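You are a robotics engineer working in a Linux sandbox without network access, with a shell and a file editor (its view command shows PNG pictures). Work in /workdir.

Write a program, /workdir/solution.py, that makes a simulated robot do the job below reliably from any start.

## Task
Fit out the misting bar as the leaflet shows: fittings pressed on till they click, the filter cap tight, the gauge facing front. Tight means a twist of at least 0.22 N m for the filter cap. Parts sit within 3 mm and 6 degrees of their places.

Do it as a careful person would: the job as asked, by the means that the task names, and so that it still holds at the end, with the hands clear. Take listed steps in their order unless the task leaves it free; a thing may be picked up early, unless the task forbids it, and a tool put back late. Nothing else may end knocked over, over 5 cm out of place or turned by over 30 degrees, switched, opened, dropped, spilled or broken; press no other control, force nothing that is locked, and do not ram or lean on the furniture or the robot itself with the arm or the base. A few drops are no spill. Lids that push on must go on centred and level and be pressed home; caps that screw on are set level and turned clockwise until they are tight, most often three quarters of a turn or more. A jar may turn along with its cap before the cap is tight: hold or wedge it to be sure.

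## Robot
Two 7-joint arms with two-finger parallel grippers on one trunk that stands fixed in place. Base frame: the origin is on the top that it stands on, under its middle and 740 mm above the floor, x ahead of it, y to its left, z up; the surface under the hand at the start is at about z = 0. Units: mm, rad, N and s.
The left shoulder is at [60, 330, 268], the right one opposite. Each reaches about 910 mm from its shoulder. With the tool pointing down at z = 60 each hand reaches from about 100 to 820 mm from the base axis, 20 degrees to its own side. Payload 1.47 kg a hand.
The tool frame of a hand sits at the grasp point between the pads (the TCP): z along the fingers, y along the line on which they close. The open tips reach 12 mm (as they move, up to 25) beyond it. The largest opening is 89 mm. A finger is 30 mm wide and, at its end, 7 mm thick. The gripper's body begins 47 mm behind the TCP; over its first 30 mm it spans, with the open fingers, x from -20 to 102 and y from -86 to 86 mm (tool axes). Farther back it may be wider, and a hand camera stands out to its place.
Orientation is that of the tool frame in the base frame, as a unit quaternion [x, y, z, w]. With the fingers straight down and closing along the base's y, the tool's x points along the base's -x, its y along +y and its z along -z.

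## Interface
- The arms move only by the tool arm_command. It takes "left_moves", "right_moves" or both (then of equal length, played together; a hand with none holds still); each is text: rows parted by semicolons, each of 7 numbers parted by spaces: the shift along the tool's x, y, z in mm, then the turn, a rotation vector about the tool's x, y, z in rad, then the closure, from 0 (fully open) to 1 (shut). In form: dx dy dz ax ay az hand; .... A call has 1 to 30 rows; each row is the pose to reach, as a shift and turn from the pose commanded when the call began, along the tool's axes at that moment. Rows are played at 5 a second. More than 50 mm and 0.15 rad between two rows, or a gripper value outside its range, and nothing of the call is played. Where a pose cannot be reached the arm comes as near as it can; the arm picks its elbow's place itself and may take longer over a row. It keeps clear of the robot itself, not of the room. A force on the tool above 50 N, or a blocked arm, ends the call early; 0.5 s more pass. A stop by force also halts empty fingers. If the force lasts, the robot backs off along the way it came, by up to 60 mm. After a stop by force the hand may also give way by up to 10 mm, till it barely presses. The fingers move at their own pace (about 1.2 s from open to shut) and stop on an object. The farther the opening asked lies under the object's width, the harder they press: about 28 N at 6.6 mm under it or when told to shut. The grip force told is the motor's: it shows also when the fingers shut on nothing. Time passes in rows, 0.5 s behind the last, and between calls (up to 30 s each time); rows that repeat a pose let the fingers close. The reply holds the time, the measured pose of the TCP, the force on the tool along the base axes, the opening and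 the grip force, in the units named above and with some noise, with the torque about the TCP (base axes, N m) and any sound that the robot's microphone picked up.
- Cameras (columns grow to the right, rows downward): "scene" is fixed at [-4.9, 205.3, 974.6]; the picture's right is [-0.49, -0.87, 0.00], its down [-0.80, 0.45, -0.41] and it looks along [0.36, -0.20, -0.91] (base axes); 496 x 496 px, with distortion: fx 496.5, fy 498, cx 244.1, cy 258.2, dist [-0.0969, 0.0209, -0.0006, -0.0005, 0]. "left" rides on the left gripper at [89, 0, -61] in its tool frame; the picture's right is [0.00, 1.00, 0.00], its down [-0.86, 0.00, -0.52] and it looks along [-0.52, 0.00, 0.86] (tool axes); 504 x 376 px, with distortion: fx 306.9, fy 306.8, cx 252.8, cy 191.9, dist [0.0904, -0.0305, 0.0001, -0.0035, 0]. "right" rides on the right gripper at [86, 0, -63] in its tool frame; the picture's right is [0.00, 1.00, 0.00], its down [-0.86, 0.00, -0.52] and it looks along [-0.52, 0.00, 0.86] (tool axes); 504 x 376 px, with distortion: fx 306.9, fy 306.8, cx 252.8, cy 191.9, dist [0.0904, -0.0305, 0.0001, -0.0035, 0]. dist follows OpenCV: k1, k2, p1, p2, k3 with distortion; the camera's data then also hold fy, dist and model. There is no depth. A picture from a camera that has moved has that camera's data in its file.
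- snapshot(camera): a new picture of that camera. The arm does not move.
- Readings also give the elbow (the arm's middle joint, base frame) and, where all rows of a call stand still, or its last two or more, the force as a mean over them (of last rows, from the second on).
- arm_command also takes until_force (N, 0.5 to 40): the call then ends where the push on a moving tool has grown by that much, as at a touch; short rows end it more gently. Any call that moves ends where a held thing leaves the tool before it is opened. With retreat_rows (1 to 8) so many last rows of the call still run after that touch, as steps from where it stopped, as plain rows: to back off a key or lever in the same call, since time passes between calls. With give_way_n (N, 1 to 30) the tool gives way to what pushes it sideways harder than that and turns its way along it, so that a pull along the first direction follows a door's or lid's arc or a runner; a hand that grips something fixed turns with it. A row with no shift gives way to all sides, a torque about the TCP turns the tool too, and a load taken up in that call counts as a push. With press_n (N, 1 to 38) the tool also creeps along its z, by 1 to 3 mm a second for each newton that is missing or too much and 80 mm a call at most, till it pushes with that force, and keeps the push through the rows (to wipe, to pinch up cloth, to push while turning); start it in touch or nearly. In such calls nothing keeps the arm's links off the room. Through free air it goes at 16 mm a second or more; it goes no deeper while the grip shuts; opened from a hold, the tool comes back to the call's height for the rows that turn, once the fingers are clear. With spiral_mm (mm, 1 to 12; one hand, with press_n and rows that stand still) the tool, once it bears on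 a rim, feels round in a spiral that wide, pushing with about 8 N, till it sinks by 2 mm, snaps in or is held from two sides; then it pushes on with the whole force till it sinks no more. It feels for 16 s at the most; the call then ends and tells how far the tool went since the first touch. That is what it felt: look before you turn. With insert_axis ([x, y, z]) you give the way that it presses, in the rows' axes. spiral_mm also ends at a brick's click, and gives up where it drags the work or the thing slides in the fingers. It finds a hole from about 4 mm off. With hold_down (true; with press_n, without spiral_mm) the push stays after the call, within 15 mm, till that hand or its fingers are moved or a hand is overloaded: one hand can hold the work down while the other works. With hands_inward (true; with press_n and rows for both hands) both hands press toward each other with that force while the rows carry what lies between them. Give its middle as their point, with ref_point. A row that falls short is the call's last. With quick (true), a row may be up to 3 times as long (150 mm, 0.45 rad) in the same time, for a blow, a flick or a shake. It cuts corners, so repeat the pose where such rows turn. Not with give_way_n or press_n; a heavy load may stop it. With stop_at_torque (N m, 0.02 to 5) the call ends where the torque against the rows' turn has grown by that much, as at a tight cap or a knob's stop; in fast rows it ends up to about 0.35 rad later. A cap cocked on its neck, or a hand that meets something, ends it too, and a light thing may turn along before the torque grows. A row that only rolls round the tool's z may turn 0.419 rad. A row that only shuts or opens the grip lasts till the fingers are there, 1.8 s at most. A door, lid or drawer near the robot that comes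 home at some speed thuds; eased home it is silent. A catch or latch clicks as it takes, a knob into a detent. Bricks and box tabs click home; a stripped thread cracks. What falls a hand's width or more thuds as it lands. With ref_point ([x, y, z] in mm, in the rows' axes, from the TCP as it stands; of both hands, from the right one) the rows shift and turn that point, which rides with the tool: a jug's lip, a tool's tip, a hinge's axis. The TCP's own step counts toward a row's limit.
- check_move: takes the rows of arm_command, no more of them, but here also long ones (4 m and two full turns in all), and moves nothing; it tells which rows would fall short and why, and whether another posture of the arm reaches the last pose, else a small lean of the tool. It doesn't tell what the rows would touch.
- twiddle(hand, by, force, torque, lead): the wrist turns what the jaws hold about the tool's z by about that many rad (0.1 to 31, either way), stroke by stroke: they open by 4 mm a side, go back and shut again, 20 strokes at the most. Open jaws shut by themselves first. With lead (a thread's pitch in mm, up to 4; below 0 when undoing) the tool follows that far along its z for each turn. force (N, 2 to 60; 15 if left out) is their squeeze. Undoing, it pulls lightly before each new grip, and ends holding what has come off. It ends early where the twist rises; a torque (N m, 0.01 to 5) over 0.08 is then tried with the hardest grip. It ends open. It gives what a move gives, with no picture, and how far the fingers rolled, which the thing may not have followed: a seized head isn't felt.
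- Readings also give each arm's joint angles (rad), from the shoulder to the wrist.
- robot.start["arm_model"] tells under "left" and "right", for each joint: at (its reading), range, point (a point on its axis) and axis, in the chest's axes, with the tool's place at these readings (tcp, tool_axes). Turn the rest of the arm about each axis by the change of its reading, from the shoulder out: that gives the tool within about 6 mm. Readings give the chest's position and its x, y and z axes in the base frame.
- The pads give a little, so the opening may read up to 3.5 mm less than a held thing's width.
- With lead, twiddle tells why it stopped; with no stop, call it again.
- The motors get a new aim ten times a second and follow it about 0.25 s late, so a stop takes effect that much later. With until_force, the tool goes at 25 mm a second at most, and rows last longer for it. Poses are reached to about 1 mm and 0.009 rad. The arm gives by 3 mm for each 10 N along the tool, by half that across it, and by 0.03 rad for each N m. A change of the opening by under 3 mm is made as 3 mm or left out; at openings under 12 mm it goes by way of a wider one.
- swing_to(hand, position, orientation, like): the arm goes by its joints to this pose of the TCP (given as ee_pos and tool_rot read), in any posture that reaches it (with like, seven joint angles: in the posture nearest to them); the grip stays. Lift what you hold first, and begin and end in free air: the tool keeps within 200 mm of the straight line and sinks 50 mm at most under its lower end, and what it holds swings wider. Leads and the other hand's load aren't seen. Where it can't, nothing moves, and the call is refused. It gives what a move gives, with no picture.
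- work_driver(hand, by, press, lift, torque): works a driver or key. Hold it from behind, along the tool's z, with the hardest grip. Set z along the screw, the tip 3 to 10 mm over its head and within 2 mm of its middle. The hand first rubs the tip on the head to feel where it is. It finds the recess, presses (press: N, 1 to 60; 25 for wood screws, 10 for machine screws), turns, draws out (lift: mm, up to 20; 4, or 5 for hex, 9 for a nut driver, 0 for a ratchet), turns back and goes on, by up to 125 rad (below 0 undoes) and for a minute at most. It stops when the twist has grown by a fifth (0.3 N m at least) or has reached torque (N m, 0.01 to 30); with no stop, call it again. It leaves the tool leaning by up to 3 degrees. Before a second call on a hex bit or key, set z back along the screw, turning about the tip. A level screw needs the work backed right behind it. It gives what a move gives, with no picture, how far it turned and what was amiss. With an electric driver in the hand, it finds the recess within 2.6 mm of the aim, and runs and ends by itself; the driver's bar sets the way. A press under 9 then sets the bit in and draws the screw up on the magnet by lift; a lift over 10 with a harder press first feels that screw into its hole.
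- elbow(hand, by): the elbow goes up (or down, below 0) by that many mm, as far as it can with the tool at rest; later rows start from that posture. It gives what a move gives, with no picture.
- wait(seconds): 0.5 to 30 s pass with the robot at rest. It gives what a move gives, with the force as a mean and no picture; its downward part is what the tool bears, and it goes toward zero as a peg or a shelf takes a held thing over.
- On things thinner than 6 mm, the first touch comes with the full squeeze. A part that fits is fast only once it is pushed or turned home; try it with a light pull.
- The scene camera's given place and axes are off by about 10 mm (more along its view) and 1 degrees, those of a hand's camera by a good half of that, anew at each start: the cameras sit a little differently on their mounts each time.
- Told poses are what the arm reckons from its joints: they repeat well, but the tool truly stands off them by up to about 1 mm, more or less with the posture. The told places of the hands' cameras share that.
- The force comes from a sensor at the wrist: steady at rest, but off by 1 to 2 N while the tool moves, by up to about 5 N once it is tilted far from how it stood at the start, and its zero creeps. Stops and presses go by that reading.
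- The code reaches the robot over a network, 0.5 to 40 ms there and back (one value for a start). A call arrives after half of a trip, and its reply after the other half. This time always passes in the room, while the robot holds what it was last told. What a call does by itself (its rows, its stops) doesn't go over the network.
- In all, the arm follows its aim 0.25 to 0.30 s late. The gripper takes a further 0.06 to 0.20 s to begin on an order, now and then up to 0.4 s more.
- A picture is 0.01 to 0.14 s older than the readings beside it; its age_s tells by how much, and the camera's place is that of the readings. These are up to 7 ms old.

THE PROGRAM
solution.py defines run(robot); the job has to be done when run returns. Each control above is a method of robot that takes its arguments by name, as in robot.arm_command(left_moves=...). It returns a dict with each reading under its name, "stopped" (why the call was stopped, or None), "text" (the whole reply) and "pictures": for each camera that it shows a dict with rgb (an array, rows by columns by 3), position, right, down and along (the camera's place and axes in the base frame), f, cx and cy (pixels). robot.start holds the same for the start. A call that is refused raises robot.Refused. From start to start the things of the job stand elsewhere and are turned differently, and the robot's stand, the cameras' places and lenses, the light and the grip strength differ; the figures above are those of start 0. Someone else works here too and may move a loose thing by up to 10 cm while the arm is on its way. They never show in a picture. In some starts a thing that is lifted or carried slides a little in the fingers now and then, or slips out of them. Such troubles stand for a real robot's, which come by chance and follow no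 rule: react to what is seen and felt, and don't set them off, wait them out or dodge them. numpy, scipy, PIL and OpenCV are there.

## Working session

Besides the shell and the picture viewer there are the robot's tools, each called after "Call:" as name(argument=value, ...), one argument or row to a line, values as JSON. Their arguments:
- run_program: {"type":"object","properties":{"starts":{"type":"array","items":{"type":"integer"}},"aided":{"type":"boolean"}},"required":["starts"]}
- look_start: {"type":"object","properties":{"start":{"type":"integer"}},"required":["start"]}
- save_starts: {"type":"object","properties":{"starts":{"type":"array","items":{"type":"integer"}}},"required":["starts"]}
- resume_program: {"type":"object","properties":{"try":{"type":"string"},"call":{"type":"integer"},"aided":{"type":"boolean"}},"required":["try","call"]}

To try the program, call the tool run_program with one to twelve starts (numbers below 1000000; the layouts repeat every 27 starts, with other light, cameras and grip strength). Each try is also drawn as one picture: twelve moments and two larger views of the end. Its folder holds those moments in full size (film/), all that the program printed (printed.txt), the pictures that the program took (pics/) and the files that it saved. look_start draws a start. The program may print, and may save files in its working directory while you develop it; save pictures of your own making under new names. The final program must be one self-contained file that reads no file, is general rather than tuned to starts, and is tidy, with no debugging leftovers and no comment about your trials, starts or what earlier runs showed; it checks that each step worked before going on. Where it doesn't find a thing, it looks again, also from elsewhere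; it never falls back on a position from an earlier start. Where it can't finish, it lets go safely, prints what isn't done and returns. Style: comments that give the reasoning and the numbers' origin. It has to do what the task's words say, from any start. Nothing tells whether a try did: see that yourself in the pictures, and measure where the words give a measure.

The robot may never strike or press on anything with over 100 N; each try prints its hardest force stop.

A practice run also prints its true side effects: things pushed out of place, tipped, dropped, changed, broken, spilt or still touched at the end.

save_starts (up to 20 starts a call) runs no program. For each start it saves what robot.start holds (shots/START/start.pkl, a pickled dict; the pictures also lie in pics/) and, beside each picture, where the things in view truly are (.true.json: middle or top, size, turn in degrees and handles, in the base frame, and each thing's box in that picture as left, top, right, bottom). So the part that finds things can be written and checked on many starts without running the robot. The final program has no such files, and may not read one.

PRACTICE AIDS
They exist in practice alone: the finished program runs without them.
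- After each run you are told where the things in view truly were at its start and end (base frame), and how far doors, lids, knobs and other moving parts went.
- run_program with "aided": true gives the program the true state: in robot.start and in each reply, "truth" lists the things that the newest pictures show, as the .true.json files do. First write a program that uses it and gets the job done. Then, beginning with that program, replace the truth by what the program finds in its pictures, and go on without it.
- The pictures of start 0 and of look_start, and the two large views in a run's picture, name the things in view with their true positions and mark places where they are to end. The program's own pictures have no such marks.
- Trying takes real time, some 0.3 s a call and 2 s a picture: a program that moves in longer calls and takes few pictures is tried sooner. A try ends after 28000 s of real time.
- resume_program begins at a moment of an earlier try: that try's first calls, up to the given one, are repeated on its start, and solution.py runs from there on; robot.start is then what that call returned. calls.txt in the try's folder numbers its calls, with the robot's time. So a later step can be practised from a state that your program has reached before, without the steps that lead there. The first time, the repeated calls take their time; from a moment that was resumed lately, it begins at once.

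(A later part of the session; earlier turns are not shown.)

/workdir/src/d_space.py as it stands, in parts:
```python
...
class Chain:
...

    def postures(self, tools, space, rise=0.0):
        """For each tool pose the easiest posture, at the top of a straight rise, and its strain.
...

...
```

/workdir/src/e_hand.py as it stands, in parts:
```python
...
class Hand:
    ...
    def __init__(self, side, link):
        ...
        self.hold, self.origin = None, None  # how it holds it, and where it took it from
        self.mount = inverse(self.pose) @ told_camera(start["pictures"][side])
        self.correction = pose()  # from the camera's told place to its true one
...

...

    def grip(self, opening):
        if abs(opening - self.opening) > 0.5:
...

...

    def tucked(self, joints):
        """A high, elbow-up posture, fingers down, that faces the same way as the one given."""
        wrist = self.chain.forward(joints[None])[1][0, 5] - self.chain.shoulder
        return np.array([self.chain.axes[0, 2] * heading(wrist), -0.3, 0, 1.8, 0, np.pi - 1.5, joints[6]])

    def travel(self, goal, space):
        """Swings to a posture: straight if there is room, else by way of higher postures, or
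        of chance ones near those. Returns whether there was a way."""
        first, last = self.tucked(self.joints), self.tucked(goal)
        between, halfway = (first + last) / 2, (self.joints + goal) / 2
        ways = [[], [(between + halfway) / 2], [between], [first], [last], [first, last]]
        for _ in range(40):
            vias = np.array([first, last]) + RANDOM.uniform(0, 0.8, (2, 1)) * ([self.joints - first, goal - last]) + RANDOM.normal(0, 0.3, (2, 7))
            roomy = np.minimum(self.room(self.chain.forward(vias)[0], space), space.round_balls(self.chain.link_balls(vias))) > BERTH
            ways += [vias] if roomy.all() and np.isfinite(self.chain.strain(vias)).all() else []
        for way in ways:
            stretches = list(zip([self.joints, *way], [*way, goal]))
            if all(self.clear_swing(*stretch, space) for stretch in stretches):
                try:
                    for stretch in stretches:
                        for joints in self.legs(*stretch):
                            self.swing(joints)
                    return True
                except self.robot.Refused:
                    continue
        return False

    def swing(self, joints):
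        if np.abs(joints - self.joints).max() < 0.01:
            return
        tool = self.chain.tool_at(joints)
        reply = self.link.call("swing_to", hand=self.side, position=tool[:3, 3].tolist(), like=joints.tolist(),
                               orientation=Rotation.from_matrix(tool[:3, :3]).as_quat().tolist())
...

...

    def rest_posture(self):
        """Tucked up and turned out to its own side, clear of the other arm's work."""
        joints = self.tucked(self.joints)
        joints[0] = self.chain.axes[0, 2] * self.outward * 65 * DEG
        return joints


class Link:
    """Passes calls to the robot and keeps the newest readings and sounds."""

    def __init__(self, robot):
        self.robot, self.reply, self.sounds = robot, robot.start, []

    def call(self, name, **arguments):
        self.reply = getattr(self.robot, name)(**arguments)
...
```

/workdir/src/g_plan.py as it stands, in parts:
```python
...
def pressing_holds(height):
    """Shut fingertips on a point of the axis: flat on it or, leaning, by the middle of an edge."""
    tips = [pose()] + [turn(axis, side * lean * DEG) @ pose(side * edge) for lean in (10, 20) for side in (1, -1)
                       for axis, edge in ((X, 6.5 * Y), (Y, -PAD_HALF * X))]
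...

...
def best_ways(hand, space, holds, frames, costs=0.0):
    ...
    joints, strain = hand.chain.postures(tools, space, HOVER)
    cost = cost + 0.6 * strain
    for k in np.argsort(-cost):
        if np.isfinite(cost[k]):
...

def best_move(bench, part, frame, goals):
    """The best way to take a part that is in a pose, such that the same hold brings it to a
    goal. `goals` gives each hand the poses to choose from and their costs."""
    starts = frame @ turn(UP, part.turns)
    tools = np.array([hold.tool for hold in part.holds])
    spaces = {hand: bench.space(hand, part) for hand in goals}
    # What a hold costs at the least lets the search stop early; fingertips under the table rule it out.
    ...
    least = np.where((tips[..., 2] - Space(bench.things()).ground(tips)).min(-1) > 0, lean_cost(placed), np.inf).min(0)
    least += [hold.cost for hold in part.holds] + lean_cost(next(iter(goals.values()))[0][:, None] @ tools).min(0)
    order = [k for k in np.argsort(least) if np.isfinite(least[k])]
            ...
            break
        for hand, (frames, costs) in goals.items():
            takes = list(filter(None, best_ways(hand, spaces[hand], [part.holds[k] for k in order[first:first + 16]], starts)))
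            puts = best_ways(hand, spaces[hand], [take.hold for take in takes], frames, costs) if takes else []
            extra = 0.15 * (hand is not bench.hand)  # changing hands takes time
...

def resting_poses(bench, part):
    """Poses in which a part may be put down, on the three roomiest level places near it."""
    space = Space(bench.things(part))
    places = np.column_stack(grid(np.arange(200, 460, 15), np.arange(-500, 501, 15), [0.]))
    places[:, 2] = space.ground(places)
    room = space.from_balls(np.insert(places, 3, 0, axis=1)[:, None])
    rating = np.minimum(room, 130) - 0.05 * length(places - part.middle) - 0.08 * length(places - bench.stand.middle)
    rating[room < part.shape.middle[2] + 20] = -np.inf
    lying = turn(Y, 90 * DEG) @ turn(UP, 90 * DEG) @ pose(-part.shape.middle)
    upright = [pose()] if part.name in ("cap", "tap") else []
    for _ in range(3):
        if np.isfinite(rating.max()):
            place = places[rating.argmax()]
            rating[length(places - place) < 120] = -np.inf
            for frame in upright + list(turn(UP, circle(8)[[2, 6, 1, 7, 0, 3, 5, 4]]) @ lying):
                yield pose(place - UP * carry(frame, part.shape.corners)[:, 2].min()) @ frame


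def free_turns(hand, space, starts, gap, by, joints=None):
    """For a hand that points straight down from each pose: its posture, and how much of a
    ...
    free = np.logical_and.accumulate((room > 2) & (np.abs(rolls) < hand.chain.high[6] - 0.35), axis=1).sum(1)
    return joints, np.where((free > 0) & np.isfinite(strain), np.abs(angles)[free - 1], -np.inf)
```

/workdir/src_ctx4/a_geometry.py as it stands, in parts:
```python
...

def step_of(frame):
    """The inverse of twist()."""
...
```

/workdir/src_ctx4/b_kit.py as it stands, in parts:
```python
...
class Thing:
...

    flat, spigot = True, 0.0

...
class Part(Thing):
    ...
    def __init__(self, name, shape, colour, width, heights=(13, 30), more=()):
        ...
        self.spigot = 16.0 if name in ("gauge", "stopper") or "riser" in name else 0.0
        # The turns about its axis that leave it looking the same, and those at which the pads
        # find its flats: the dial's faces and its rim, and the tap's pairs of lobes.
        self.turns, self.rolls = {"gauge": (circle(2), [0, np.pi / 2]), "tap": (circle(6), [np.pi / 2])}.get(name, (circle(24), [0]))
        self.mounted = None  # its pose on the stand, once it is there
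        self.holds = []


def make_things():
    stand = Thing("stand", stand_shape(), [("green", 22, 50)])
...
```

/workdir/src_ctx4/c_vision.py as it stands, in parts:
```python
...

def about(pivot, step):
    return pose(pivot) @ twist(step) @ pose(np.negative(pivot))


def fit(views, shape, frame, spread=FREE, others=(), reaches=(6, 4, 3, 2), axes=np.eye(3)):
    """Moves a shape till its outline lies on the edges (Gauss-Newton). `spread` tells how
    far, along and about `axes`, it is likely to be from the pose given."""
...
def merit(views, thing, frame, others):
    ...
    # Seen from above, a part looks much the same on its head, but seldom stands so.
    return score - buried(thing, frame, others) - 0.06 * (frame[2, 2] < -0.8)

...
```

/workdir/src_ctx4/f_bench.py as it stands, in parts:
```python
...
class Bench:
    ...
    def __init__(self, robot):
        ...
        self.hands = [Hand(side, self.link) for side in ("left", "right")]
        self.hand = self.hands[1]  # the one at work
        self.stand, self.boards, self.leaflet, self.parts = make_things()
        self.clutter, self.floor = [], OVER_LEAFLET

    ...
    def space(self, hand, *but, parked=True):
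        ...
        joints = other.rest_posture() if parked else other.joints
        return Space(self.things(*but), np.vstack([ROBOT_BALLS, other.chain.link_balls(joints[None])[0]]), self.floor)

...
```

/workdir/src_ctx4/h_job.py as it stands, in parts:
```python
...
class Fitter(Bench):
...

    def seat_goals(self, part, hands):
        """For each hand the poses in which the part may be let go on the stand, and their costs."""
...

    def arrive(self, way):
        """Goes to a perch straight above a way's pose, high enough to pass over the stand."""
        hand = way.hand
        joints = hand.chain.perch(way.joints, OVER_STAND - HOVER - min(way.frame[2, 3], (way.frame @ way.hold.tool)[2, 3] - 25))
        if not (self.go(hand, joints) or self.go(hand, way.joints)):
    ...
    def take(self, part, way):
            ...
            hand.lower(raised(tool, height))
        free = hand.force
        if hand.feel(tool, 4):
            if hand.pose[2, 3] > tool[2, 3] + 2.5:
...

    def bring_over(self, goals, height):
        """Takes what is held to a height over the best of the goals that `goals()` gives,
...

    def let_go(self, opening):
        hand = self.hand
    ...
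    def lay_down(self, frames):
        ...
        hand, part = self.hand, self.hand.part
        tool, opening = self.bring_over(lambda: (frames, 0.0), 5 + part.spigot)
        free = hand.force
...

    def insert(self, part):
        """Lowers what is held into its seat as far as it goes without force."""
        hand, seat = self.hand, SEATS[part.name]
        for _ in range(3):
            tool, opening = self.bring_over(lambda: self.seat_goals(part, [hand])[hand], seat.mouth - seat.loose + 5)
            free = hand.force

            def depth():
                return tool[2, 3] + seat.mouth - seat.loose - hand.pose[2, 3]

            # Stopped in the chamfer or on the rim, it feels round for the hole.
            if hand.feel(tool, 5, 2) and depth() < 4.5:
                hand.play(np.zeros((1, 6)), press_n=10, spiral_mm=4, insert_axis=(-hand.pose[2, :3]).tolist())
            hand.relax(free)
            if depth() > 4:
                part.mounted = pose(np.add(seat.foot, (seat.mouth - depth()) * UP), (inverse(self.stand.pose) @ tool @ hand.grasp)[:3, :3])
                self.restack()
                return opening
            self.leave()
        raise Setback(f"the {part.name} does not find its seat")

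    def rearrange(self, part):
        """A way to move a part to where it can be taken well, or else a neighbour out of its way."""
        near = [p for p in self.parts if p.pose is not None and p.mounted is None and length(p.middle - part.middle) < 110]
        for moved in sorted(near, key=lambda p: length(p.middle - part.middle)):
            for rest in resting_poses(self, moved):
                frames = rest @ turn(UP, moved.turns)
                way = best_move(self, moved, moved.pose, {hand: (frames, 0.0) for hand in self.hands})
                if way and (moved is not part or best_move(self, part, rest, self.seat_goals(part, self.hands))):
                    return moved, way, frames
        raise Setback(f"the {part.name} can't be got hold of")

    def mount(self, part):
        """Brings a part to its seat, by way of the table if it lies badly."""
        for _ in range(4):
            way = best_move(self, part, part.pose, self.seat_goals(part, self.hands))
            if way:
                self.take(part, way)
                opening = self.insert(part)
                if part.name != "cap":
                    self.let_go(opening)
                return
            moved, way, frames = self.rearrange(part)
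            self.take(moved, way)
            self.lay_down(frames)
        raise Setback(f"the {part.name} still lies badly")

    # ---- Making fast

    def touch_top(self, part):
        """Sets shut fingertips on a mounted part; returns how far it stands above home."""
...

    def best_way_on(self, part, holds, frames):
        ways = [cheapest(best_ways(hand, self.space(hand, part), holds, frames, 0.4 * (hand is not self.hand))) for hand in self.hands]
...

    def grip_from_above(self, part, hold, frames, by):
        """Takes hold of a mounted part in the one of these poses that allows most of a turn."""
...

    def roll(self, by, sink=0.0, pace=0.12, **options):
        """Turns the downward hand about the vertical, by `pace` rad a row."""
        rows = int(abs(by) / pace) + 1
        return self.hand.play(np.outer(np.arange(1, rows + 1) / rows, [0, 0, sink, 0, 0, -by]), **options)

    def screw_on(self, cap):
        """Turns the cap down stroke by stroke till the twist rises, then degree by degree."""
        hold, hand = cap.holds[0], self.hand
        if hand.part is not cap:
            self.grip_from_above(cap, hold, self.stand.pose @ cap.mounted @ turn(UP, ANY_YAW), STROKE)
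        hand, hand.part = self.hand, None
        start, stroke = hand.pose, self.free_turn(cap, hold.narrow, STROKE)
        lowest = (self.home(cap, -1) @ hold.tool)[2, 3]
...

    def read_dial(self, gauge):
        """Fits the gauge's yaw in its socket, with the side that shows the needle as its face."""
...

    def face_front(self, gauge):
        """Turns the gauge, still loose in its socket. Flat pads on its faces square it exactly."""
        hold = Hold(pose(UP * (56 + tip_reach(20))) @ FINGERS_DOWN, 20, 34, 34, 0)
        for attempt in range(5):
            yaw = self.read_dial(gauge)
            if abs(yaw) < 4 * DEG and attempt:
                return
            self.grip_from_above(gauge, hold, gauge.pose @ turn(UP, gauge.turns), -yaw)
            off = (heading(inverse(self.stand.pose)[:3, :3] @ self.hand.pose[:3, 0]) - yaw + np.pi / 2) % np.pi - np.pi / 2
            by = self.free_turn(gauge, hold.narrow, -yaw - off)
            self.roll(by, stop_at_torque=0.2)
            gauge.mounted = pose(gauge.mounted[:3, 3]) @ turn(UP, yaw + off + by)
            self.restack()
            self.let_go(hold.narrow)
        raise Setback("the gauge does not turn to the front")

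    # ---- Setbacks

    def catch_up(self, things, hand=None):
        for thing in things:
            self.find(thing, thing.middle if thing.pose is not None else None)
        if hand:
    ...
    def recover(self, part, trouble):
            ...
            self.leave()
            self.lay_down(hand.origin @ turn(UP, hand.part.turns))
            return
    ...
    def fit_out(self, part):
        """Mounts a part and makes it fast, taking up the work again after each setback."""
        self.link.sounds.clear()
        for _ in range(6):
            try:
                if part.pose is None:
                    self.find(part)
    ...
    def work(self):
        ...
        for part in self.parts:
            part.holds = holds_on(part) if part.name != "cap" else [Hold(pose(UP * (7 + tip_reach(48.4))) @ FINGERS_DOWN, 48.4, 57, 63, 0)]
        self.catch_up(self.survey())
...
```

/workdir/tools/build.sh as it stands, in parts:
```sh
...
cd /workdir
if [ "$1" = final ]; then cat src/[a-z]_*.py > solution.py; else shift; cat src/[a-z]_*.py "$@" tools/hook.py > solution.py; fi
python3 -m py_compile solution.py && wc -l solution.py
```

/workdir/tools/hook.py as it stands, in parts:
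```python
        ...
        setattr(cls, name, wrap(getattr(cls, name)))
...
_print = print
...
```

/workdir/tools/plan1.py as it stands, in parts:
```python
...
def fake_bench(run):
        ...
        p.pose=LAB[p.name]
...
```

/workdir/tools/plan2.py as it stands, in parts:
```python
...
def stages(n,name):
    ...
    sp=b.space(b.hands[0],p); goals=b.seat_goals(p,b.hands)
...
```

```bash
cd /workdir; python3 - <<'E'
p='src/e_hand.py'; s=open(p).read()
old=s[s.index("    def tucked("):s.index('    def swing(')]
new='''    def tucked(self, joints):
        """A high, elbow-up posture, fingers down, that faces the same way as the one given."""
        wrist = self.chain.forward(joints[None])[1][0, 5] - self.chain.shoulder
        return np.array([self.chain.axes[0, 2] * heading(wrist), -0.45, 0, 1.9, 0, np.pi - 1.45, joints[6]])

    def ways_round(self, goal, space):
        """Postures to go by: none, then ever higher ones, then chance ones near those."""
        first, last = self.tucked(self.joints), self.tucked(goal)
        between = (first + last) / 2
        yield from ([], [(2 * between + self.joints + goal) / 4], [between], [first], [last], [first, last])
        for _ in range(60):
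            vias = [first, last] + RANDOM.uniform(0, 0.8, (2, 1)) * [self.joints - first, goal - last] + RANDOM.normal(0, 0.3, (2, 7))
            tools = self.chain.forward(vias)[0]
            if np.isfinite(self.chain.strain(vias)).all() and tools[:, 2, 3].min() > 200 and self.room(tools, space).min() > BERTH:
                yield vias

    def travel(self, goal, space):
        """Swings to a posture; returns whether there was a way that the robot accepts."""
        refusals = 0
        for way in self.ways_round(goal, space):
            stretches = list(zip([self.joints, *way], [*way, goal]))
            if refusals < 2 and all(self.clear_swing(*stretch, space) for stretch in stretches):
                try:
                    for stretch in stretches:
                        for joints in self.legs(*stretch):
                            self.swing(joints)
                    return True
                except self.robot.Refused:
                    refusals += 1
        return False

'''
s=s.replace(old,new); open(p,'w').write(s)
E
cat > /tmp/t.py <<'E'
__name__='x'
exec(open('/workdir/tools/plan1.py').read())
b=Fitter(FakeRobot(0)); R=b.hands[1]
for j2,j4 in ((-0.3,1.8),(-0.45,1.9),(-0.6,1.95),(-0.6,2.1),(-0.5,2.0)):
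  for j6 in (1.64,np.pi-(j4+j2)):
    q=np.array([0,j2,0,j4,0,j6,0]); t=R.chain.tool_at(q); print(j2,j4,round(j6,2),t[:3,3]-[60,-330,0],t[:3,2])
E
python3 /tmp/t.py
```

```text
-0.3 1.8 1.64 [376.08  -0.09 418.19] [ 0.  0. -1.]
-0.3 1.8 1.64 [375.68  -0.09 418.07] [-0.  0. -1.]
-0.45 1.9 1.64 [339.07  -0.09 430.22] [ 0.05  0.   -1.  ]
-0.45 1.9 1.69 [326.44  -0.09 425.98] [-0.  0. -1.]
-0.6 1.95 1.64 [307.45  -0.09 457.5 ] [ 0.15  0.   -0.99]
-0.6 1.95 1.79 [271.05  -0.09 443.2 ] [-0.  0. -1.]
-0.6 2.1 1.64 [290.38  -0.09 394.21] [ 0.  0. -1.]
-0.6 2.1 1.64 [289.99  -0.09 394.09] [-0.  0. -1.]
-0.5 2.0 1.64 [318.1   -0.09 405.05] [ 0.  0. -1.]
-0.5 2.0 1.64 [317.7   -0.09 404.93] [-0.  0. -1.]
```

```bash
cd /workdir; sed -i 's/-0.45, 0, 1.9, 0, np.pi - 1.45, joints\[6\]/-0.5, 0, 1.95, 0, np.pi - 1.45, joints[6]/' src/e_hand.py; cat > exp/probe.py <<'E'

def run(robot):
    b=Fitter(robot); b.floor=0; b.leaflet.pose=pose((465,-20,0))
    def probe(hand,start,direction,step=5,n=30,tag=''):
        rows=[step_of(inverse(hand.pose)@pose(np.multiply(direction,step*k))@start) for k in range(n)]
        r=robot.check_move(**{hand.side+'_moves':';'.join(' '.join(f'{v:.4f}' for v in (*s,1.0)) for s in rows)})
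        OUT.append((tag,start,direction,step,L.joints,R.joints,r['text']))
    L,R=b.hands; OUT=[]
    L.grip(0); R.grip(0); b.park(L)
    for hd in (65,110,160):
        q=L.tucked(L.joints); q[0]=-hd*DEG; L.travel(q,b.space(L,parked=False))
        for yaw in (0,90,180,-90):
            t=pose((300,150,220))@turn(UP,yaw*DEG)@FINGERS_DOWN
            j,c=R.chain.postures(t[None],b.space(R,parked=False)); R.travel(j[0],b.space(R,parked=False))
            for z in (30,110,200):
                for d in (-60,-30,0):
                    u=np.array([np.cos(d*DEG),np.sin(d*DEG),0])
                    probe(R,pose(np.array([60,330,z])+245*u)@turn(UP,yaw*DEG)@FINGERS_DOWN,-u,tag=(hd,yaw,z,d))
    import pickle; pickle.dump(OUT,open('probe.pkl','wb'))
E
tools/build.sh dev exp/probe.py
```

```text
2080 solution.py
```

Call:
run_program(
  starts=[0],
  aided=true,
)

```text
start 0: the program ran to its end; ended at 56 s after 126 calls; force stops 0; side effects: none; picture: runs/019_start0/film.png
truly, at the start (base frame, mm): misting bar stand middle [277.0, -33.0, 37.0], turned 179.0 degrees; filter screen middle [267.0, -199.0, 34.0], turned 42.0 degrees; red riser pipe middle [332.0, 173.0, 14.0], turned -149.0 degrees; red mist nozzle middle [323.0, 242.0, 18.0], turned -90.0 degrees; yellow riser pipe middle [390.0, 290.0, 61.0], turned -90.0 degrees; yellow mist nozzle middle [467.0, 238.0, 9.0], turned 13.0 degrees; green riser pipe middle [390.0, 350.0, 74.0], turned -90.0 degrees; green mist nozzle middle [317.0, 316.0, 18.0], turned 132.0 degrees; filter cap middle [300.0, -348.0, 22.0], turned -96.0 degrees; pressure gauge middle [379.0, -357.0, 47.0], turned -96.0 degrees; end stopper middle [224.0, -357.0, 20.0], turned -29.0 degrees; tap grip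 middle [415.0, 152.0, 8.0], turned -116.0 degrees; hose coupling middle [173.0, 258.0, 13.0], turned -177.0 degrees; leaflet middle [568.0, -20.0, 133.0], turned -85.0 degrees; ware board middle [310.0, 290.0, 13.0], turned -90.0 degrees
truly, at the end (base frame, mm): misting bar stand middle [277.0, -33.0, 37.0], turned 179.0 degrees; filter screen middle [267.0, -199.0, 34.0], turned 42.0 degrees; red riser pipe middle [332.0, 173.0, 14.0], turned -149.0 degrees; red mist nozzle middle [323.0, 242.0, 18.0], turned -90.0 degrees; yellow riser pipe middle [390.0, 290.0, 61.0], turned -90.0 degrees; yellow mist nozzle middle [467.0, 238.0, 9.0], turned 13.0 degrees; green riser pipe middle [390.0, 350.0, 74.0], turned -90.0 degrees; green mist nozzle middle [317.0, 316.0, 18.0], turned 132.0 degrees; filter cap middle [300.0, -348.0, 22.0], turned -96.0 degrees; end stopper middle [224.0, -357.0, 20.0], turned -29.0 degrees; tap grip middle [415.0, 152.0, 8.0], turned -116.0 degrees; hose coupling middle [173.0, 258.0, 13.0], turned -177.0 degrees; ware board middle [310.0, 290.0, 13.0], turned -90.0 degrees; leaflet middle [568.0, -20.0, 133.0], turned -85.0 degrees
```

```bash
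cd /workdir; python3 - <<'E'
import pickle,re
O=pickle.load(open('runs/019_start0/probe.pkl','rb'))
last=None
for tag,start,d,step,ql,qr,text in O:
    m=re.search(r'row (\d+): ([^;]*); short by ([\d.]+)',text)
    if tag[:2]!=last: print(); print(tag[:2],end=' '); last=tag[:2]
    print(f"z{tag[2]}d{tag[3]}:"+(f"{245-5*(int(m[1])-1)+float(m[3]):.0f}{'O' if 'other' in m[2] else 'B' if 'body' in m[2] else '?'}" if m else 'ok'),end=' ')
E
echo; grep -c refused runs/019_start0/trace.txt
```

```text
(65, 0) z30d-60:167O z30d-30:178O z30d0:185B z110d-60:186O z110d-30:181O z110d0:170O z200d-60:193O z200d-30:228O z200d0:226O 
(65, 90) z30d-60:170O z30d-30:182O z30d0:184O z110d-60:187O z110d-30:185O z110d0:180O z200d-60:194O z200d-30:192O z200d0:250? 
(65, 180) z30d-60:169O z30d-30:178O z30d0:170O z110d-60:186O z110d-30:181O z110d0:165O z200d-60:190O z200d-30:200O z200d0:250? 
(65, -90) z30d-60:169O z30d-30:178O z30d0:170O z110d-60:186O z110d-30:188O z110d0:175O z200d-60:234O z200d-30:194O z200d0:250? 
(110, 0) z30d-60:138O z30d-30:165O z30d0:190O z110d-60:166O z110d-30:188O z110d0:185O z200d-60:203O z200d-30:190O z200d0:278O 
(110, 90) z30d-60:136O z30d-30:164O z30d0:185O z110d-60:166O z110d-30:189O z110d0:200O z200d-60:202O z200d-30:194O z200d0:250? 
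(110, 180) z30d-60:136O z30d-30:164O z30d0:180O z110d-60:165O z110d-30:188O z110d0:185O z200d-60:202O z200d-30:194O z200d0:201O 
(110, -90) z30d-60:156B z30d-30:165O z30d0:180O z110d-60:165O z110d-30:188O z110d0:195O z200d-60:202O z200d-30:197O z200d0:250? 
(160, 0) z30d-60:127B z30d-30:142B z30d0:182B z110d-60:147O z110d-30:163O z110d0:183O z200d-60:157O z200d-30:191O z200d0:251? 
(160, 90) z30d-60:121O z30d-30:130B z30d0:155O z110d-60:147O z110d-30:163O z110d0:180O z200d-60:155O z200d-30:189O z200d0:224O 
(160, 180) z30d-60:126B z30d-30:122B z30d0:154O z110d-60:146O z110d-30:163O z110d0:182O z200d-60:161O z200d-30:189O z200d0:224O 
(160, -90) z30d-60:156B z30d-30:134B z30d0:154O z110d-60:154O z110d-30:163O z110d0:183O z200d-60:157O z200d-30:191O z200d0:250? 
0
```

```bash
cd /workdir; cat > /tmp/t.py <<'E'
__name__='x'
exec(open('/workdir/tools/plan1.py').read())
import re
b=Fitter(FakeRobot(0)); L,R=b.hands
for j2,j4 in ((0.1,1.7),(0.1,2.0),(0,1.9),(0.2,1.8)):
  for j6 in (0.8,np.pi-(j4+j2),2.2):
    q=np.array([0,j2,0,j4,0,j6,0]); t=R.chain.tool_at(q); print(j2,j4,round(j6,2),t[:3,3]-[60,-330,0],t[:3,2])
O=pickle.load(open('runs/019_start0/probe.pkl','rb')); D=[]
for tag,start,d,step,ql,qr,text in O:
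    m=re.search(r'row (\d+): ([^;]*); short by ([\d.]+)',text)
    if m and ('other' in m[2] or 'body' in m[2]) and int(m[1])>1:
        t=pose(np.multiply(d,5*(int(m[1])-1)-min(float(m[3]),5)))@start
        q,ok=R.chain.solve(t[None],(qr*[1,1,0,1,1,1,1])[None]); D.append((tag,t,q,ql))
def rooms(p):
    out=[]
    for tag,t,q,ql in D:
        _,pl,ln=L.chain.forward(ql[None]); sh=pl[0,0]; side=ln[0,1]; 
        up=pl[0,2]
        house=sh+side*p[0]
        balls=rod(sh*[1,1,0],sh,p[1])+rod(sh,house,p[2])+rod(house,house+(up-sh)*p[4],p[3])+rod(house+(up-sh)*p[4],up,p[3])
        sp=Space([],np.array(balls),-np.inf)
        out.append(min(sp.beside_hand(t[None],0.,60)[0],sp.round_balls(R.chain.link_balls(q))[0]))
    return np.array(out)
print(L.chain.forward(D[0][3][None])[2][0,1], D[0][3])
from scipy.optimize import least_squares
r=least_squares(lambda p:rooms(p),[70,72,68,60,0.2],diff_step=0.02,loss='soft_l1',f_scale=4); print(r.x, np.percentile(r.fun,[0,10,50,90,100]))
for (tag,*_),e in zip(D,r.fun):
    if abs(e)>8: print(tag,round(e),end='; ')
E
python3 /tmp/t.py
```

```text
0.1 1.7 0.8 [624.97  -0.12 379.51] [ 0.52  0.   -0.86]
0.1 1.7 1.34 [508.6   -0.1  305.05] [-0.  0. -1.]
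0.1 1.7 2.2 [295.53  -0.09 333.07] [-0.76  0.   -0.65]
0.1 2.0 0.8 [549.05  -0.12 226.71] [ 0.24  0.   -0.97]
0.1 2.0 1.04 [492.2   -0.11 201.37] [-0.  0. -1.]
0.1 2.0 2.2 [220.6   -0.09 279.7 ] [-0.92  0.   -0.4 ]
0 1.9 0.8 [575.81  -0.12 332.83] [ 0.43  0.   -0.9 ]
0 1.9 1.24 [477.61  -0.1  276.71] [-0.  0. -1.]
0 1.9 2.2 [243.38  -0.09 319.51] [-0.82  0.   -0.57]
0.2 1.8 0.8 [607.59  -0.12 265.46] [ 0.33  0.   -0.94]
0.2 1.8 1.14 [529.31  -0.11 225.76] [-0.  0. -1.]
0.2 1.8 2.2 [275.5   -0.09 285.39] [-0.87  0.   -0.49]
[-0.9   0.44 -0.  ] [-1.12 -0.5  -0.01  1.95 -0.01  1.69 -2.4 ]
[-48.72  64.29  76.68  39.03 -32.18] [-35.93 -13.03   0.22  13.97  21.22]
(65, 0, 30, 0) -11; (65, 0, 110, -30) -13; (65, 0, 110, 0) -36; (65, 0, 200, -60) 12; (65, 0, 200, -30) 10; (65, 0, 200, 0) -8; (65, 90, 30, 0) -11; (65, 90, 110, -60) 15; (65, 90, 200, -60) 16; (65, 180, 30, 0) -22; (65, 180, 200, -60) 12; (65, 180, 200, -30) 15; (65, -90, 30, 0) -22; (65, -90, 110, -60) -12; (65, -90, 200, -60) 12; (110, 0, 110, -30) 14; (110, 0, 110, 0) -22; (110, 0, 200, -30) 14; (110, 90, 110, -30) 14; (110, 90, 110, 0) 21; (110, 90, 200, -30) 19; (110, 180, 110, -30) 14; (110, 180, 110, 0) 9; (110, 180, 200, -30) 21; (110, 180, 200, 0) 15; (110, -90, 110, -30) 13; (110, -90, 110, 0) 16; (110, -90, 200, -30) 20; (160, 0, 30, -60) -9; (160, 0, 30, -30) -10; (160, 0, 200, -60) -9; (160, 0, 200, -30) -18; (160, 90, 30, -60) -14; (160, 90, 200, -60) -9; (160, 90, 200, -30) -18; (160, 180, 30, -60) -9; (160, 180, 30, -30) -14; (160, 180, 200, -30) -18; (160, -90, 200, -60) -12; (160, -90, 200, -30) -18; 
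```

```bash
cd /workdir; python3 - <<'E'
s=open('/tmp/t.py').read()
s=s.replace("r=least_squares(lambda p:rooms(p),[70,72,68,60,0.2],diff_step=0.02,loss='soft_l1',f_scale=4)","r=least_squares(lambda p:rooms(p),[-70,70,60,60,0.3],diff_step=0.02,loss='soft_l1',f_scale=4,bounds=([-120,40,30,30,0],[0,100,100,100,0.9]))")
a=s.index('for j2,j4');b=s.index("O=pickle")
open('/tmp/t.py','w').write(s[:a]+s[b:])
E
python3 /tmp/t.py
```

```text
[-0.9   0.44 -0.  ] [-1.12 -0.5  -0.01  1.95 -0.01  1.69 -2.4 ]
[-77.7   65.38  41.87  42.7    0.27] [-20.29 -11.53   0.07  10.29  19.04]
(65, 0, 110, 0) -8; (65, 180, 30, 0) -17; (65, 180, 110, 0) -12; (65, 180, 200, -30) 16; (65, -90, 30, 0) -17; (65, -90, 200, -60) 12; (110, 0, 30, 0) 9; (110, 0, 110, 0) -12; (110, 0, 200, -60) -12; (110, 90, 30, -60) 9; (110, 90, 200, -60) -12; (110, 180, 110, 0) -12; (110, 180, 200, -60) -12; (110, -90, 200, -60) -12; (160, 0, 30, -30) -11; (160, 0, 110, -60) 12; (160, 0, 200, -30) -19; (160, 90, 30, 0) 14; (160, 90, 110, -60) 19; (160, 90, 110, -30) 10; (160, 90, 200, -30) -20; (160, 90, 200, 0) -8; (160, 180, 30, 0) 13; (160, 180, 110, -60) 12; (160, 180, 110, -30) 10; (160, 180, 200, -30) -20; (160, 180, 200, 0) -8; (160, -90, 30, 0) 13; (160, -90, 110, -30) 10; (160, -90, 200, -30) -20; 
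```

```bash
cd /workdir; python3 - <<'E'
import sys; sys.path.insert(0,'tools')
from truth import truth
for n in ('tap grip','filter cap','filter screen','pressure gauge','end stopper','hose coupling'):
    print(n,[ (s,truth(s)[n].get('tilt')) for s in range(27) if n in truth(s)])
E
```

```text
tap grip [(0, 0), (1, 30), (2, 0), (3, 0), (4, 0), (7, 26), (8, 0), (9, 0), (10, 0), (11, 22), (12, 0), (13, 30), (15, 0), (16, 0), (17, 0), (18, 0), (19, 0), (20, 0), (21, 29), (22, 0), (23, 0), (24, 0), (25, 0), (26, 28)]
filter cap [(0, 0), (1, 0), (2, 0), (4, 0), (5, 0), (6, 0), (7, 0), (8, 0), (9, 0), (10, 0), (11, 0), (12, 0), (13, 0), (14, 0), (15, 0), (16, 0), (17, 0), (18, 0), (19, 0), (20, 0), (21, 0), (23, 0), (24, 0), (25, 0), (26, 0)]
filter screen [(0, 0), (1, 0), (2, 0), (3, 0), (4, 0), (5, 90), (6, 90), (7, 0), (8, 0), (9, 0), (10, 0), (11, 0), (12, 90), (13, 90), (14, 90), (16, 90), (17, 0), (18, 0), (20, 0), (21, 0), (22, 0), (23, 0), (24, 0), (25, 0), (26, 0)]
pressure gauge [(0, 0), (1, 90), (2, 0), (3, 81), (4, 94), (5, 90), (6, 0), (7, 78), (8, 0), (9, 90), (10, 106), (11, 0), (12, 103), (13, 90), (14, 0), (15, 0), (16, 90), (17, 0), (18, 0), (19, 78), (20, 0), (21, 97), (22, 0), (23, 78), (24, 0), (25, 90), (26, 0)]
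end stopper [(0, 99), (1, 99), (2, 99), (3, 99), (5, 99), (6, 99), (7, 99), (8, 99), (9, 99), (10, 99), (11, 99), (12, 99), (13, 99), (14, 99), (15, 99), (16, 99), (17, 99), (18, 99), (19, 99), (20, 99), (21, 99), (23, 99), (25, 99), (26, 99)]
hose coupling [(0, 90), (1, 90), (2, 90), (3, 90), (4, 90), (5, 90), (6, 90), (8, 90), (9, 87), (10, 90), (11, 90), (12, 77), (15, 78), (16, 90), (17, 90), (18, 90), (19, 90), (20, 90), (21, 90), (22, 0), (23, 90), (24, 90), (25, 90), (26, 90)]
```

```bash
cd /workdir; python3 - <<'E'
def sub(p,*pairs):
    s=open(p).read()
    for a,b in pairs:
        if isinstance(a,tuple):
            i=s.index(a[0]); j=s.index(a[1],i); s=s[:i]+b+s[j:]
        else:
            assert a in s,(p,a); s=s.replace(a,b)
    open(p,'w').write(s)
open('tools/ed.py','w').write('''def sub(p,*pairs):
    p='/workdir/src/'+p if '/' not in p else p
    s=open(p).read()
    for a,b in pairs:
        if isinstance(a,tuple):
            i=s.index(a[0]); j=s.index(a[1],i) if a[1] else len(s); s=s[:i]+b+s[j:]
        else:
            assert a in s,(p,a); s=s.replace(a,b)
    open(p,'w').write(s)
''')
sub('src/b_kit.py',(("        # The turns about its axis that leave","        self.mounted = None"),
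'''        # The turns about its axis that leave it looking the same, and those at which the pads
        # find its flats: the dial's faces and its rim, and the tap's pairs of lobes.
        turns, self.rolls = {"gauge": (circle(2), [0, np.pi / 2]), "tap": (circle(6), [np.pi / 2])}.get(name, (circle(24), [0]))
        self.twins = turn(UP, turns)
        if name == "screen":  # its two ends are alike
            self.twins = np.concatenate([self.twins, about(shape.middle, np.r_[0, 0, 0, np.pi * X]) @ self.twins])
        self.squat = name in ("cap", "tap")  # these lie on their foot
'''))
sub('src/c_vision.py',('''def about(pivot, step):
    return pose(pivot) @ twist(step) @ pose(np.negative(pivot))


''',''),
("return score - buried(thing, frame, others) - 0.06 * (frame[2, 2] < -0.8)","return score - buried(thing, frame, others) - (frame[2, 2] < -0.5) * (0.3 if thing.squat else 0.06)"))
sub('src/b_kit.py',("    flat, spigot = True, 0.0","    flat, squat, spigot = True, False, 0.0"))
sub('src/a_geometry.py',('def step_of(frame):','''def about(pivot, step):
    """The same with the turn about a pivot."""
    return pose(pivot) @ twist(step) @ pose(np.negative(pivot))


def step_of(frame):'''))
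sub('src/d_space.py',("    def postures(self, tools",'''    def arm_balls(self, joints):
        """The whole arm as the other one has to avoid it. The shoulder's housing stands out to
        the inner side, and the upper arm rises from there."""
        _, places, lines = self.forward(joints[None])
        housing = self.shoulder + 78 * lines[0, 1] * self.axes[0, 2]
        knee = housing + 0.3 * (places[0, 2] - self.shoulder)
        return np.vstack([rod(housing, knee, 58), rod(knee, places[0, 2], 58), self.link_balls(joints[None])[0]])

    def postures(self, tools'''))
sub('src/e_hand.py',(("    def rest_posture(self)","class Link"),'''    def rest_posture(self):
        """Curled up and turned to the back, which leaves the other arm most room."""
        return np.array([self.chain.axes[0, 2] * self.outward * 155 * DEG, -0.1, 0, 1.85, 0, 2.1, self.joints[6]])

    def distrust(self, tools):
        """A cost for poses like those in which things went wrong before."""
        cost = np.zeros(len(tools))
        for failed in self.mishaps:
            change = step_of(inverse(failed) @ tools)
            cost += 4 * np.exp(-(length(change[:, :3]) / 50) ** 2 - (length(change[:, 3:]) / (25 * DEG)) ** 2)
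        return cost


'''),
("        self.mount = inverse","        self.aim, self.mishaps = self.pose, []  # the pose it last made for, and those that failed\n        self.mount = inverse"))
sub('src/f_bench.py',("other.chain.link_balls(joints[None])[0]","other.chain.arm_balls(joints)"))
sub('src/g_plan.py',
("    cost = cost + 0.6 * strain\n","    cost = cost + 0.6 * strain + hand.distrust(tools)\n"),
("starts = frame @ turn(UP, part.turns)","starts = frame @ part.twins"),
("for lean in (10, 20) for side","for lean in (10, 20, 30) for side"),
(("def resting_poses(","def free_turns("),'''def resting_poses(bench, part):
    """Poses in which a part may be put down: on the three best level places, which are roomy,
    near the part and the stand, and well away from the robot's columns."""
    space = Space(bench.things(part))
    places = np.column_stack(grid(np.arange(200, 460, 15), np.arange(-500, 501, 15), [0.]))
    places[:, 2] = space.ground(places)
    room, elbow_room = space.from_balls(np.insert(places, 3, 0, axis=1)[:, None]), Space([], floor=-np.inf).round_points(places)
    rating = np.minimum(room, 80) + 0.4 * np.minimum(elbow_room, 210) - 0.04 * (length(places - part.middle) + length(places - bench.stand.middle))
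    rating[room < part.shape.middle[2] + 20] = -np.inf
    lying = turn(Y, 90 * DEG) @ turn(UP, 90 * DEG) @ pose(-part.shape.middle)
    for _ in range(3):
        if np.isfinite(rating.max()):
            place = places[rating.argmax()]
            rating[length(places - place) < 100] = -np.inf
            for frame in [pose()] * part.squat + list(turn(UP, circle(8)[[2, 6, 1, 7, 0, 3, 5, 4]]) @ lying):
                yield pose(place - UP * carry(frame, part.shape.corners)[:, 2].min()) @ frame


'''),
(("def free_turns(",None) if False else ("def free_turns(","    return joints, np.where((free > 0)"),'''def free_turns(hand, space, tools, joints, gap, pivot, by):
    """For a hand in each pose and posture, how much of a turn about the vertical through a
    pivot its surroundings and its joints allow. Near the last joint's limit the robot would
    contort its elbow, so 0.35 rad are kept spare there."""
    free, live, joints = np.zeros(len(tools)), np.arange(len(tools)), joints.copy()
    for turned in np.linspace(0, by, 2 + int(abs(by) / (6 * DEG))):
        poses = about(pivot, np.r_[0, 0, 0, UP * turned]) @ tools[live]
        joints[live], good = hand.chain.solve(poses, joints[live])
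        good &= np.isfinite(hand.chain.strain(joints[live])) & (np.abs(joints[live, 6]) < hand.chain.high[6] - 0.35)
        good &= (space.round_hand(poses, gap[live]) > 2) & (space.round_balls(hand.chain.link_balls(joints[live])) > 3)
        live = live[good]
        free[live] = abs(turned)
        if not len(live):
            break
    return free
'''))
s=open('src/g_plan.py').read(); s=s[:s.index("    return joints, np.where((free > 0)")]; open('src/g_plan.py','w').write(s)

sub('src/h_job.py',
(("    def seat_goals(","    def arrive("),'''    def seat_goals(self, part):
        """The poses in which a part may be let go on the stand, and their costs. Where the
        fingers can't follow a spigot all the way in, it drops the rest by itself."""
        seat = SEATS[part.name]
        rise, yaw = grid([0, 4, 7.5] if part.spigot else [0], seat.yaws)
        return raised(self.home(part, seat.loose) @ turn(UP, yaw), rise), 0.25 * rise

'''),
("        hand = way.hand\n        joints = hand.chain.perch","        hand, hand.aim = way.hand, way.frame @ way.hold.tool\n        joints = hand.chain.perch"),
(("    def bring_over(","    def let_go("),'''    def bring_over(self, goals, level):
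        """Takes what is held over the best of the goals that `goals()` gives, and down till its
        origin is at a level, looking twice on the way. Returns the tool's pose at that goal."""
        hand, part = self.hand, self.hand.part
        for _ in range(3):
            way, = best_ways(hand, self.space(hand), [hand.hold._replace(tool=inverse(hand.grasp))], *goals())
            if way is None:
                break
            chosen = np.abs(goals()[0] - way.frame).sum((1, 2)).argmin()
            self.arrive(way)
            try:
                for above in (20, 0):
                    self.check_grasp(self.check_surroundings(way.frame[:3, 3])[0])
                    tool = goals()[0][chosen] @ inverse(hand.grasp)
                    if self.space(hand).round_hand(tool[None], hand.gap)[0] < -0.5 or angle(tool[:3, 2], hand.pose[:3, 2]) > 10 * DEG:
                        raise Moved([])
                    hand.lower(raised(tool, level + above - way.frame[2, 3]))
                return tool, way.opening
            except Moved as trouble:
                self.leave()
                self.catch_up(trouble.things, hand)
        raise Setback(f"the {part.name} can't be brought to its place as it is held")

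'''),
("        tool, opening = self.bring_over(lambda: (frames, 0.0), 5 + part.spigot)","        tool, opening = self.bring_over(lambda: (frames, 0.0), frames[0, 2, 3] + 5 + part.spigot)"),
(("    def insert(","    def rearrange("),'''    def insert(self, part):
        """Lowers what is held into its seat as far as it goes without force, and lets go."""
        hand, seat = self.hand, SEATS[part.name]
        mouth = seat.foot[2] + seat.mouth

        def depth():
            return mouth - (hand.pose @ hand.grasp)[2, 3]

        for _ in range(3):
            tool, opening = self.bring_over(lambda: self.seat_goals(part), mouth + 5)
            free = hand.force
            # Stopped in the chamfer or on the rim, it feels round for the hole.
            if hand.feel(tool, 5, 2) and depth() < 4.5:
                hand.play(np.zeros((1, 6)), press_n=10, spiral_mm=4, insert_axis=(-hand.pose[2, :3]).tolist())
            hand.relax(free)
            if depth() > 4:
                part.mounted = pose((*seat.foot[:2], mouth - depth()), (inverse(self.stand.pose) @ tool @ hand.grasp)[:3, :3])
                self.restack()
                return self.let_go(opening)
            self.leave()
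        raise Setback(f"the {part.name} does not find its seat")

'''),
(("    def rearrange(","    # ---- Making fast"),'''    def rearrange(self, part):
        """A way to move a part to where it can be taken well, or else a neighbour out of its way."""
        near = [p for p in self.parts if p.pose is not None and p.mounted is None and length(p.middle - part.middle) < 110]
        for moved in sorted(near, key=lambda p: length(p.middle - part.middle)):
            plans = []
            for rest in resting_poses(self, moved):
                way = best_move(self, moved, moved.pose, rest @ moved.twins)
                then = way and (way if moved is not part else best_move(self, part, rest, *self.seat_goals(part)))
                plans += [(way.cost + then.cost, way, rest @ moved.twins)] if then else []
                if len(plans) == 4:
                    break
            if plans:
                return moved, *min(plans, key=lambda plan: plan[0])[1:]
        raise Setback(f"the {part.name} can't be got hold of")

    def mount(self, part):
        """Brings a part to its seat, by way of the table if it lies badly."""
        for _ in range(4):
            way = best_move(self, part, part.pose, *self.seat_goals(part))
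            if way:
                self.take(part, way)
                return self.insert(part)
            moved, way, frames = self.rearrange(part)
            self.take(moved, way)
            self.lay_down(frames)
        raise Setback(f"the {part.name} still lies badly")

'''),
(("    def grip_from_above(","    def read_dial("),'''    def grip_to_turn(self, part, holds, frames, by):
        """Takes hold of a mounted part in the way that allows most of a turn; returns that way
        and how far it allows."""
        options = []
        for hand in self.hands:
            space = self.space(hand, part)
            which, where, tools, opening, cost = clear_ways(space, holds, frames, 0.0)
            joints, strain = hand.chain.postures(tools, space, HOVER)
            cost += 0.3 * strain + 0.3 * (hand is not self.hand) + hand.distrust(tools)
            narrow = np.array([hold.narrow for hold in holds])[which]
            free = free_turns(hand, space, tools, joints, narrow, part.middle, by)
            options += [(Way(cost[k] + 3 * (abs(by) - free[k]), hand, holds[which[k]], frames[where[k]], joints[k], narrow[k]), free[k])
                        for k in np.flatnonzero(np.isfinite(cost) & (free > min(abs(by) - 0.01, 20 * DEG)))]
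        if not options:
            raise Setback(f"no hand gets at the {part.name} to turn it")
        way, free = min(options, key=lambda option: option[0].cost)
        way.hand.grip(way.opening)
        tool = self.come_over(part, way)
        way.hand.lower(raised(tool, 25))
        way.hand.lower(tool, 4)
        way.hand.grip(0)
        if abs(way.hand.gap - way.hold.width) > 4:
            raise Setback(f"the fingers did not close on the {part.name}")
        return way, np.sign(by) * free

    def screw_on(self, cap):
        """Turns the cap down stroke by stroke till the twist rises, then degree by degree."""
        hold = Hold(pose(UP * (7 + tip_reach(48.4))) @ FINGERS_DOWN, 48.4, 57, 57, 0)
        _, stroke = self.grip_to_turn(cap, [hold], cap.pose @ cap.twins, STROKE)
        hand = self.hand
        start, lowest = hand.pose, (self.home(cap, -1) @ hold.tool)[2, 3]
        slack, twist_now, turned = hand.torque, 0.0, 0.0
        hand.shift(-2.5 * UP)  # a light push lets the thread take
        while twist_now < TIGHT and turned < 5.5 * 2 * np.pi:
            sink = min(-stroke / (2 * np.pi) * PITCH, max(hand.pose[2, 3] - lowest, 0))
            if hand.roll(-stroke, sink, stop_at_torque=0.25):
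                # A stop springs back a little, so the twist is read at rest.
                for _ in range(14):
                    hand.play([[0, 0, 0, 0, 0, 1 * DEG]] * 3)
                    twist_now = max(twist_now, hand.torque - slack)
                    if twist_now > TIGHT:
                        break
            turned += angle(start[:3, 0], hand.pose[:3, 0])
            if twist_now > 0.27:  # tight enough, even if a weak grip slips before TIGHT
                break
            hand.grip(hold.narrow)
            hand.roll(-angle(start[:3, 0], hand.pose[:3, 0]), pace=0.4)
            hand.glide(pose((*start[:2, 3], hand.pose[2, 3]), start[:3, :3]))
            slack = hand.torque
            hand.grip(0)
        self.let_go(hold.narrow)
        tool = self.touch_top(cap)
        above = self.hand.pose[2, 3] - tool[2, 3]
        self.leave()
        cap.mounted = pose(np.add(SEATS["cap"].foot, above * UP))
        if twist_now < 0.27 or above > 2.5:
            raise Setback(f"the cap is not tight: {twist_now:.2f} N m, {above:.1f} mm above home")

'''),
(("    def face_front(","    # ---- Setbacks"),'''    def face_front(self, gauge):
        """Turns the gauge, still loose in its socket. Flat pads on its faces or its rim square
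        it exactly, so after a grip the hand's yaw is the gauge's."""
        holds = [Hold(pose(DIAL[:3, 3]) @ turn(UP, roll) @ turn(Y, lean * DEG) @ pose(UP * (tip + tip_reach(width))) @ FINGERS_DOWN, width, width + 12, width + 12, 0)
                 for roll, width, tip in ((0, 20, 5), (np.pi / 2, 42, -7)) for lean in (0, -20, 20, -35, 35)]
        for attempt in range(5):
            yaw = self.read_dial(gauge)
            if abs(yaw) < 4 * DEG and attempt:
                return
            way, free = self.grip_to_turn(gauge, holds, gauge.pose @ gauge.twins, -yaw)
            hand = way.hand
            held = inverse(self.stand.pose) @ hand.pose @ inverse(way.hold.tool)
            yaw += (heading(held[:3, 0]) - yaw + np.pi / 2) % np.pi - np.pi / 2
            by = np.clip(-yaw, -abs(free) - 2 * DEG, abs(free) + 2 * DEG)
            hand.swivel(by, gauge.middle, stop_at_torque=0.2)
            gauge.mounted = pose(gauge.mounted[:3, 3]) @ turn(UP, yaw + by)
            self.restack()
            self.let_go(way.opening)
        raise Setback("the gauge does not turn to the front")

'''),
(("    def touch_top(","    def best_way_on("),'''    def come_over(self, part, way):
        """Goes over a mounted part and sights the stand from there; returns the tool's goal."""
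        self.arrive(way)
        before = self.stand.pose
        self.check_surroundings(part.middle)
        return self.stand.pose @ inverse(before) @ way.frame @ way.hold.tool

    def touch_top(self, part):
        """Sets shut fingertips on a mounted part; returns their pose on it when it is home."""
        way = self.best_way_on(part, pressing_holds(part.shape.corners[:, 2].max()), self.home(part) @ turn(UP, ANY_YAW))
        hand = way.hand
        hand.grip(0)
        tool = self.come_over(part, way)
        hand.lower(raised(tool, part.mounted[2, 3] - SEATS[part.name].foot[2] + 8))
        self.free = hand.force
        if not hand.feel(raised(tool, -4), 3, 2):
            raise Setback(f"the {part.name} is not in its seat")
        return tool

'''),
("hand.origin @ turn(UP, hand.part.turns)","hand.origin @ hand.part.twins"),
("        free = hand.force\n        if hand.feel(tool, 4):","        if hand.feel(tool, 4):"),
("        hand = self.hand\n        last = None","        hand = self.hand\n        hand.mishaps += [] if isinstance(trouble, Moved) else [hand.aim]\n        last = None"),
('''            part.holds = holds_on(part) if part.name != "cap" else [Hold(pose(UP * (7 + tip_reach(48.4))) @ FINGERS_DOWN, 48.4, 57, 63, 0)]''','            part.holds = holds_on(part)'),
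("        self.link.sounds.clear()\n        for _ in range(6):","        self.link.sounds.clear()\n        for hand in self.hands:\n            hand.mishaps.clear()\n        for _ in range(6):"),
)
sub('src/e_hand.py',("    def grip(self",'''    def roll(self, by, sink=0.0, pace=0.12, **options):
        """Turns the hand about its own axis, by `pace` rad a row, while it advances along it."""
        rows = int(abs(by) / pace) + 1
        return self.play(np.outer(np.arange(1, rows + 1) / rows, [0, 0, sink, 0, 0, by]), **options)

    def swivel(self, by, pivot, **options):
        """Turns the hand about the vertical through a pivot."""
        rows = int(abs(by) / 0.12) + 1
        return self.play(np.outer(np.arange(1, rows + 1) / rows, np.r_[0, 0, 0, by * self.pose[2, :3]]),
                         ref_point=carry(inverse(self.pose), pivot).tolist(), **options)

    def grip(self'''))
sub('src/g_plan.py',(("def best_move(","    starts = frame"),'''def best_move(bench, part, frame, goals, costs=0.0):
    """The best way to take a part that is in a pose, such that the same hold brings it to one
    of the goals."""
'''),
("for hand in goals}","for hand in bench.hands}"),
("lean_cost(next(iter(goals.values()))[0][:, None] @ tools)","lean_cost(goals[:, None] @ tools)"),
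("        for hand, (frames, costs) in goals.items():","        for hand in bench.hands:"),
("[take.hold for take in takes], frames, costs)","[take.hold for take in takes], goals, costs)"))
sub('tools/plan1.py',('''holds_on(p) if p.name != "cap" else [Hold(pose(UP * (7 + tip_reach(48.4))) @ FINGERS_DOWN, 48.4, 57, 63, 0)]''','holds_on(p)'),("b.seat_goals(p,b.hands)","*b.seat_goals(p)"))
sub('tools/plan2.py',("b.seat_goals(p,b.hands)","b.seat_goals(p)"),("p.pose@turn(UP,p.turns)","p.pose@p.twins"),("goals[b.hands[0]][0]","goals[0]"),("*goals[h]","*goals"))
sub('tools/hook.py',("grip_from_above","grip_to_turn come_over"))
E
grep -n "swivel" src/*.py | head -20; tools/build.sh dev
```

```text
src/a_geometry.py:49:def swivel(a, b):
src/c_vision.py:358:        upright = about(middle, np.r_[0, 0, 0, swivel(frame[:3, 2], UP * frame[2, 2])]) @ frame
src/c_vision.py:386:    """A held part's pose, and whether it was seen. It can only have slid or swivelled along
src/d_space.py:149:        """Damped Newton steps to the tool poses. The third joint keeps the elbow's swivel."""
src/d_space.py:201:        """The same, starting from these swivels of the elbow and turns and bends of the wrist."""
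src/e_hand.py:94:    def swivel(self, by, pivot, **options):
src/g_plan.py:50:    # A long contact keeps the part from swivelling; a short lever keeps its foot on aim.
src/h_job.py:331:            hand.swivel(by, gauge.middle, stop_at_torque=0.2)
2098 solution.py
```

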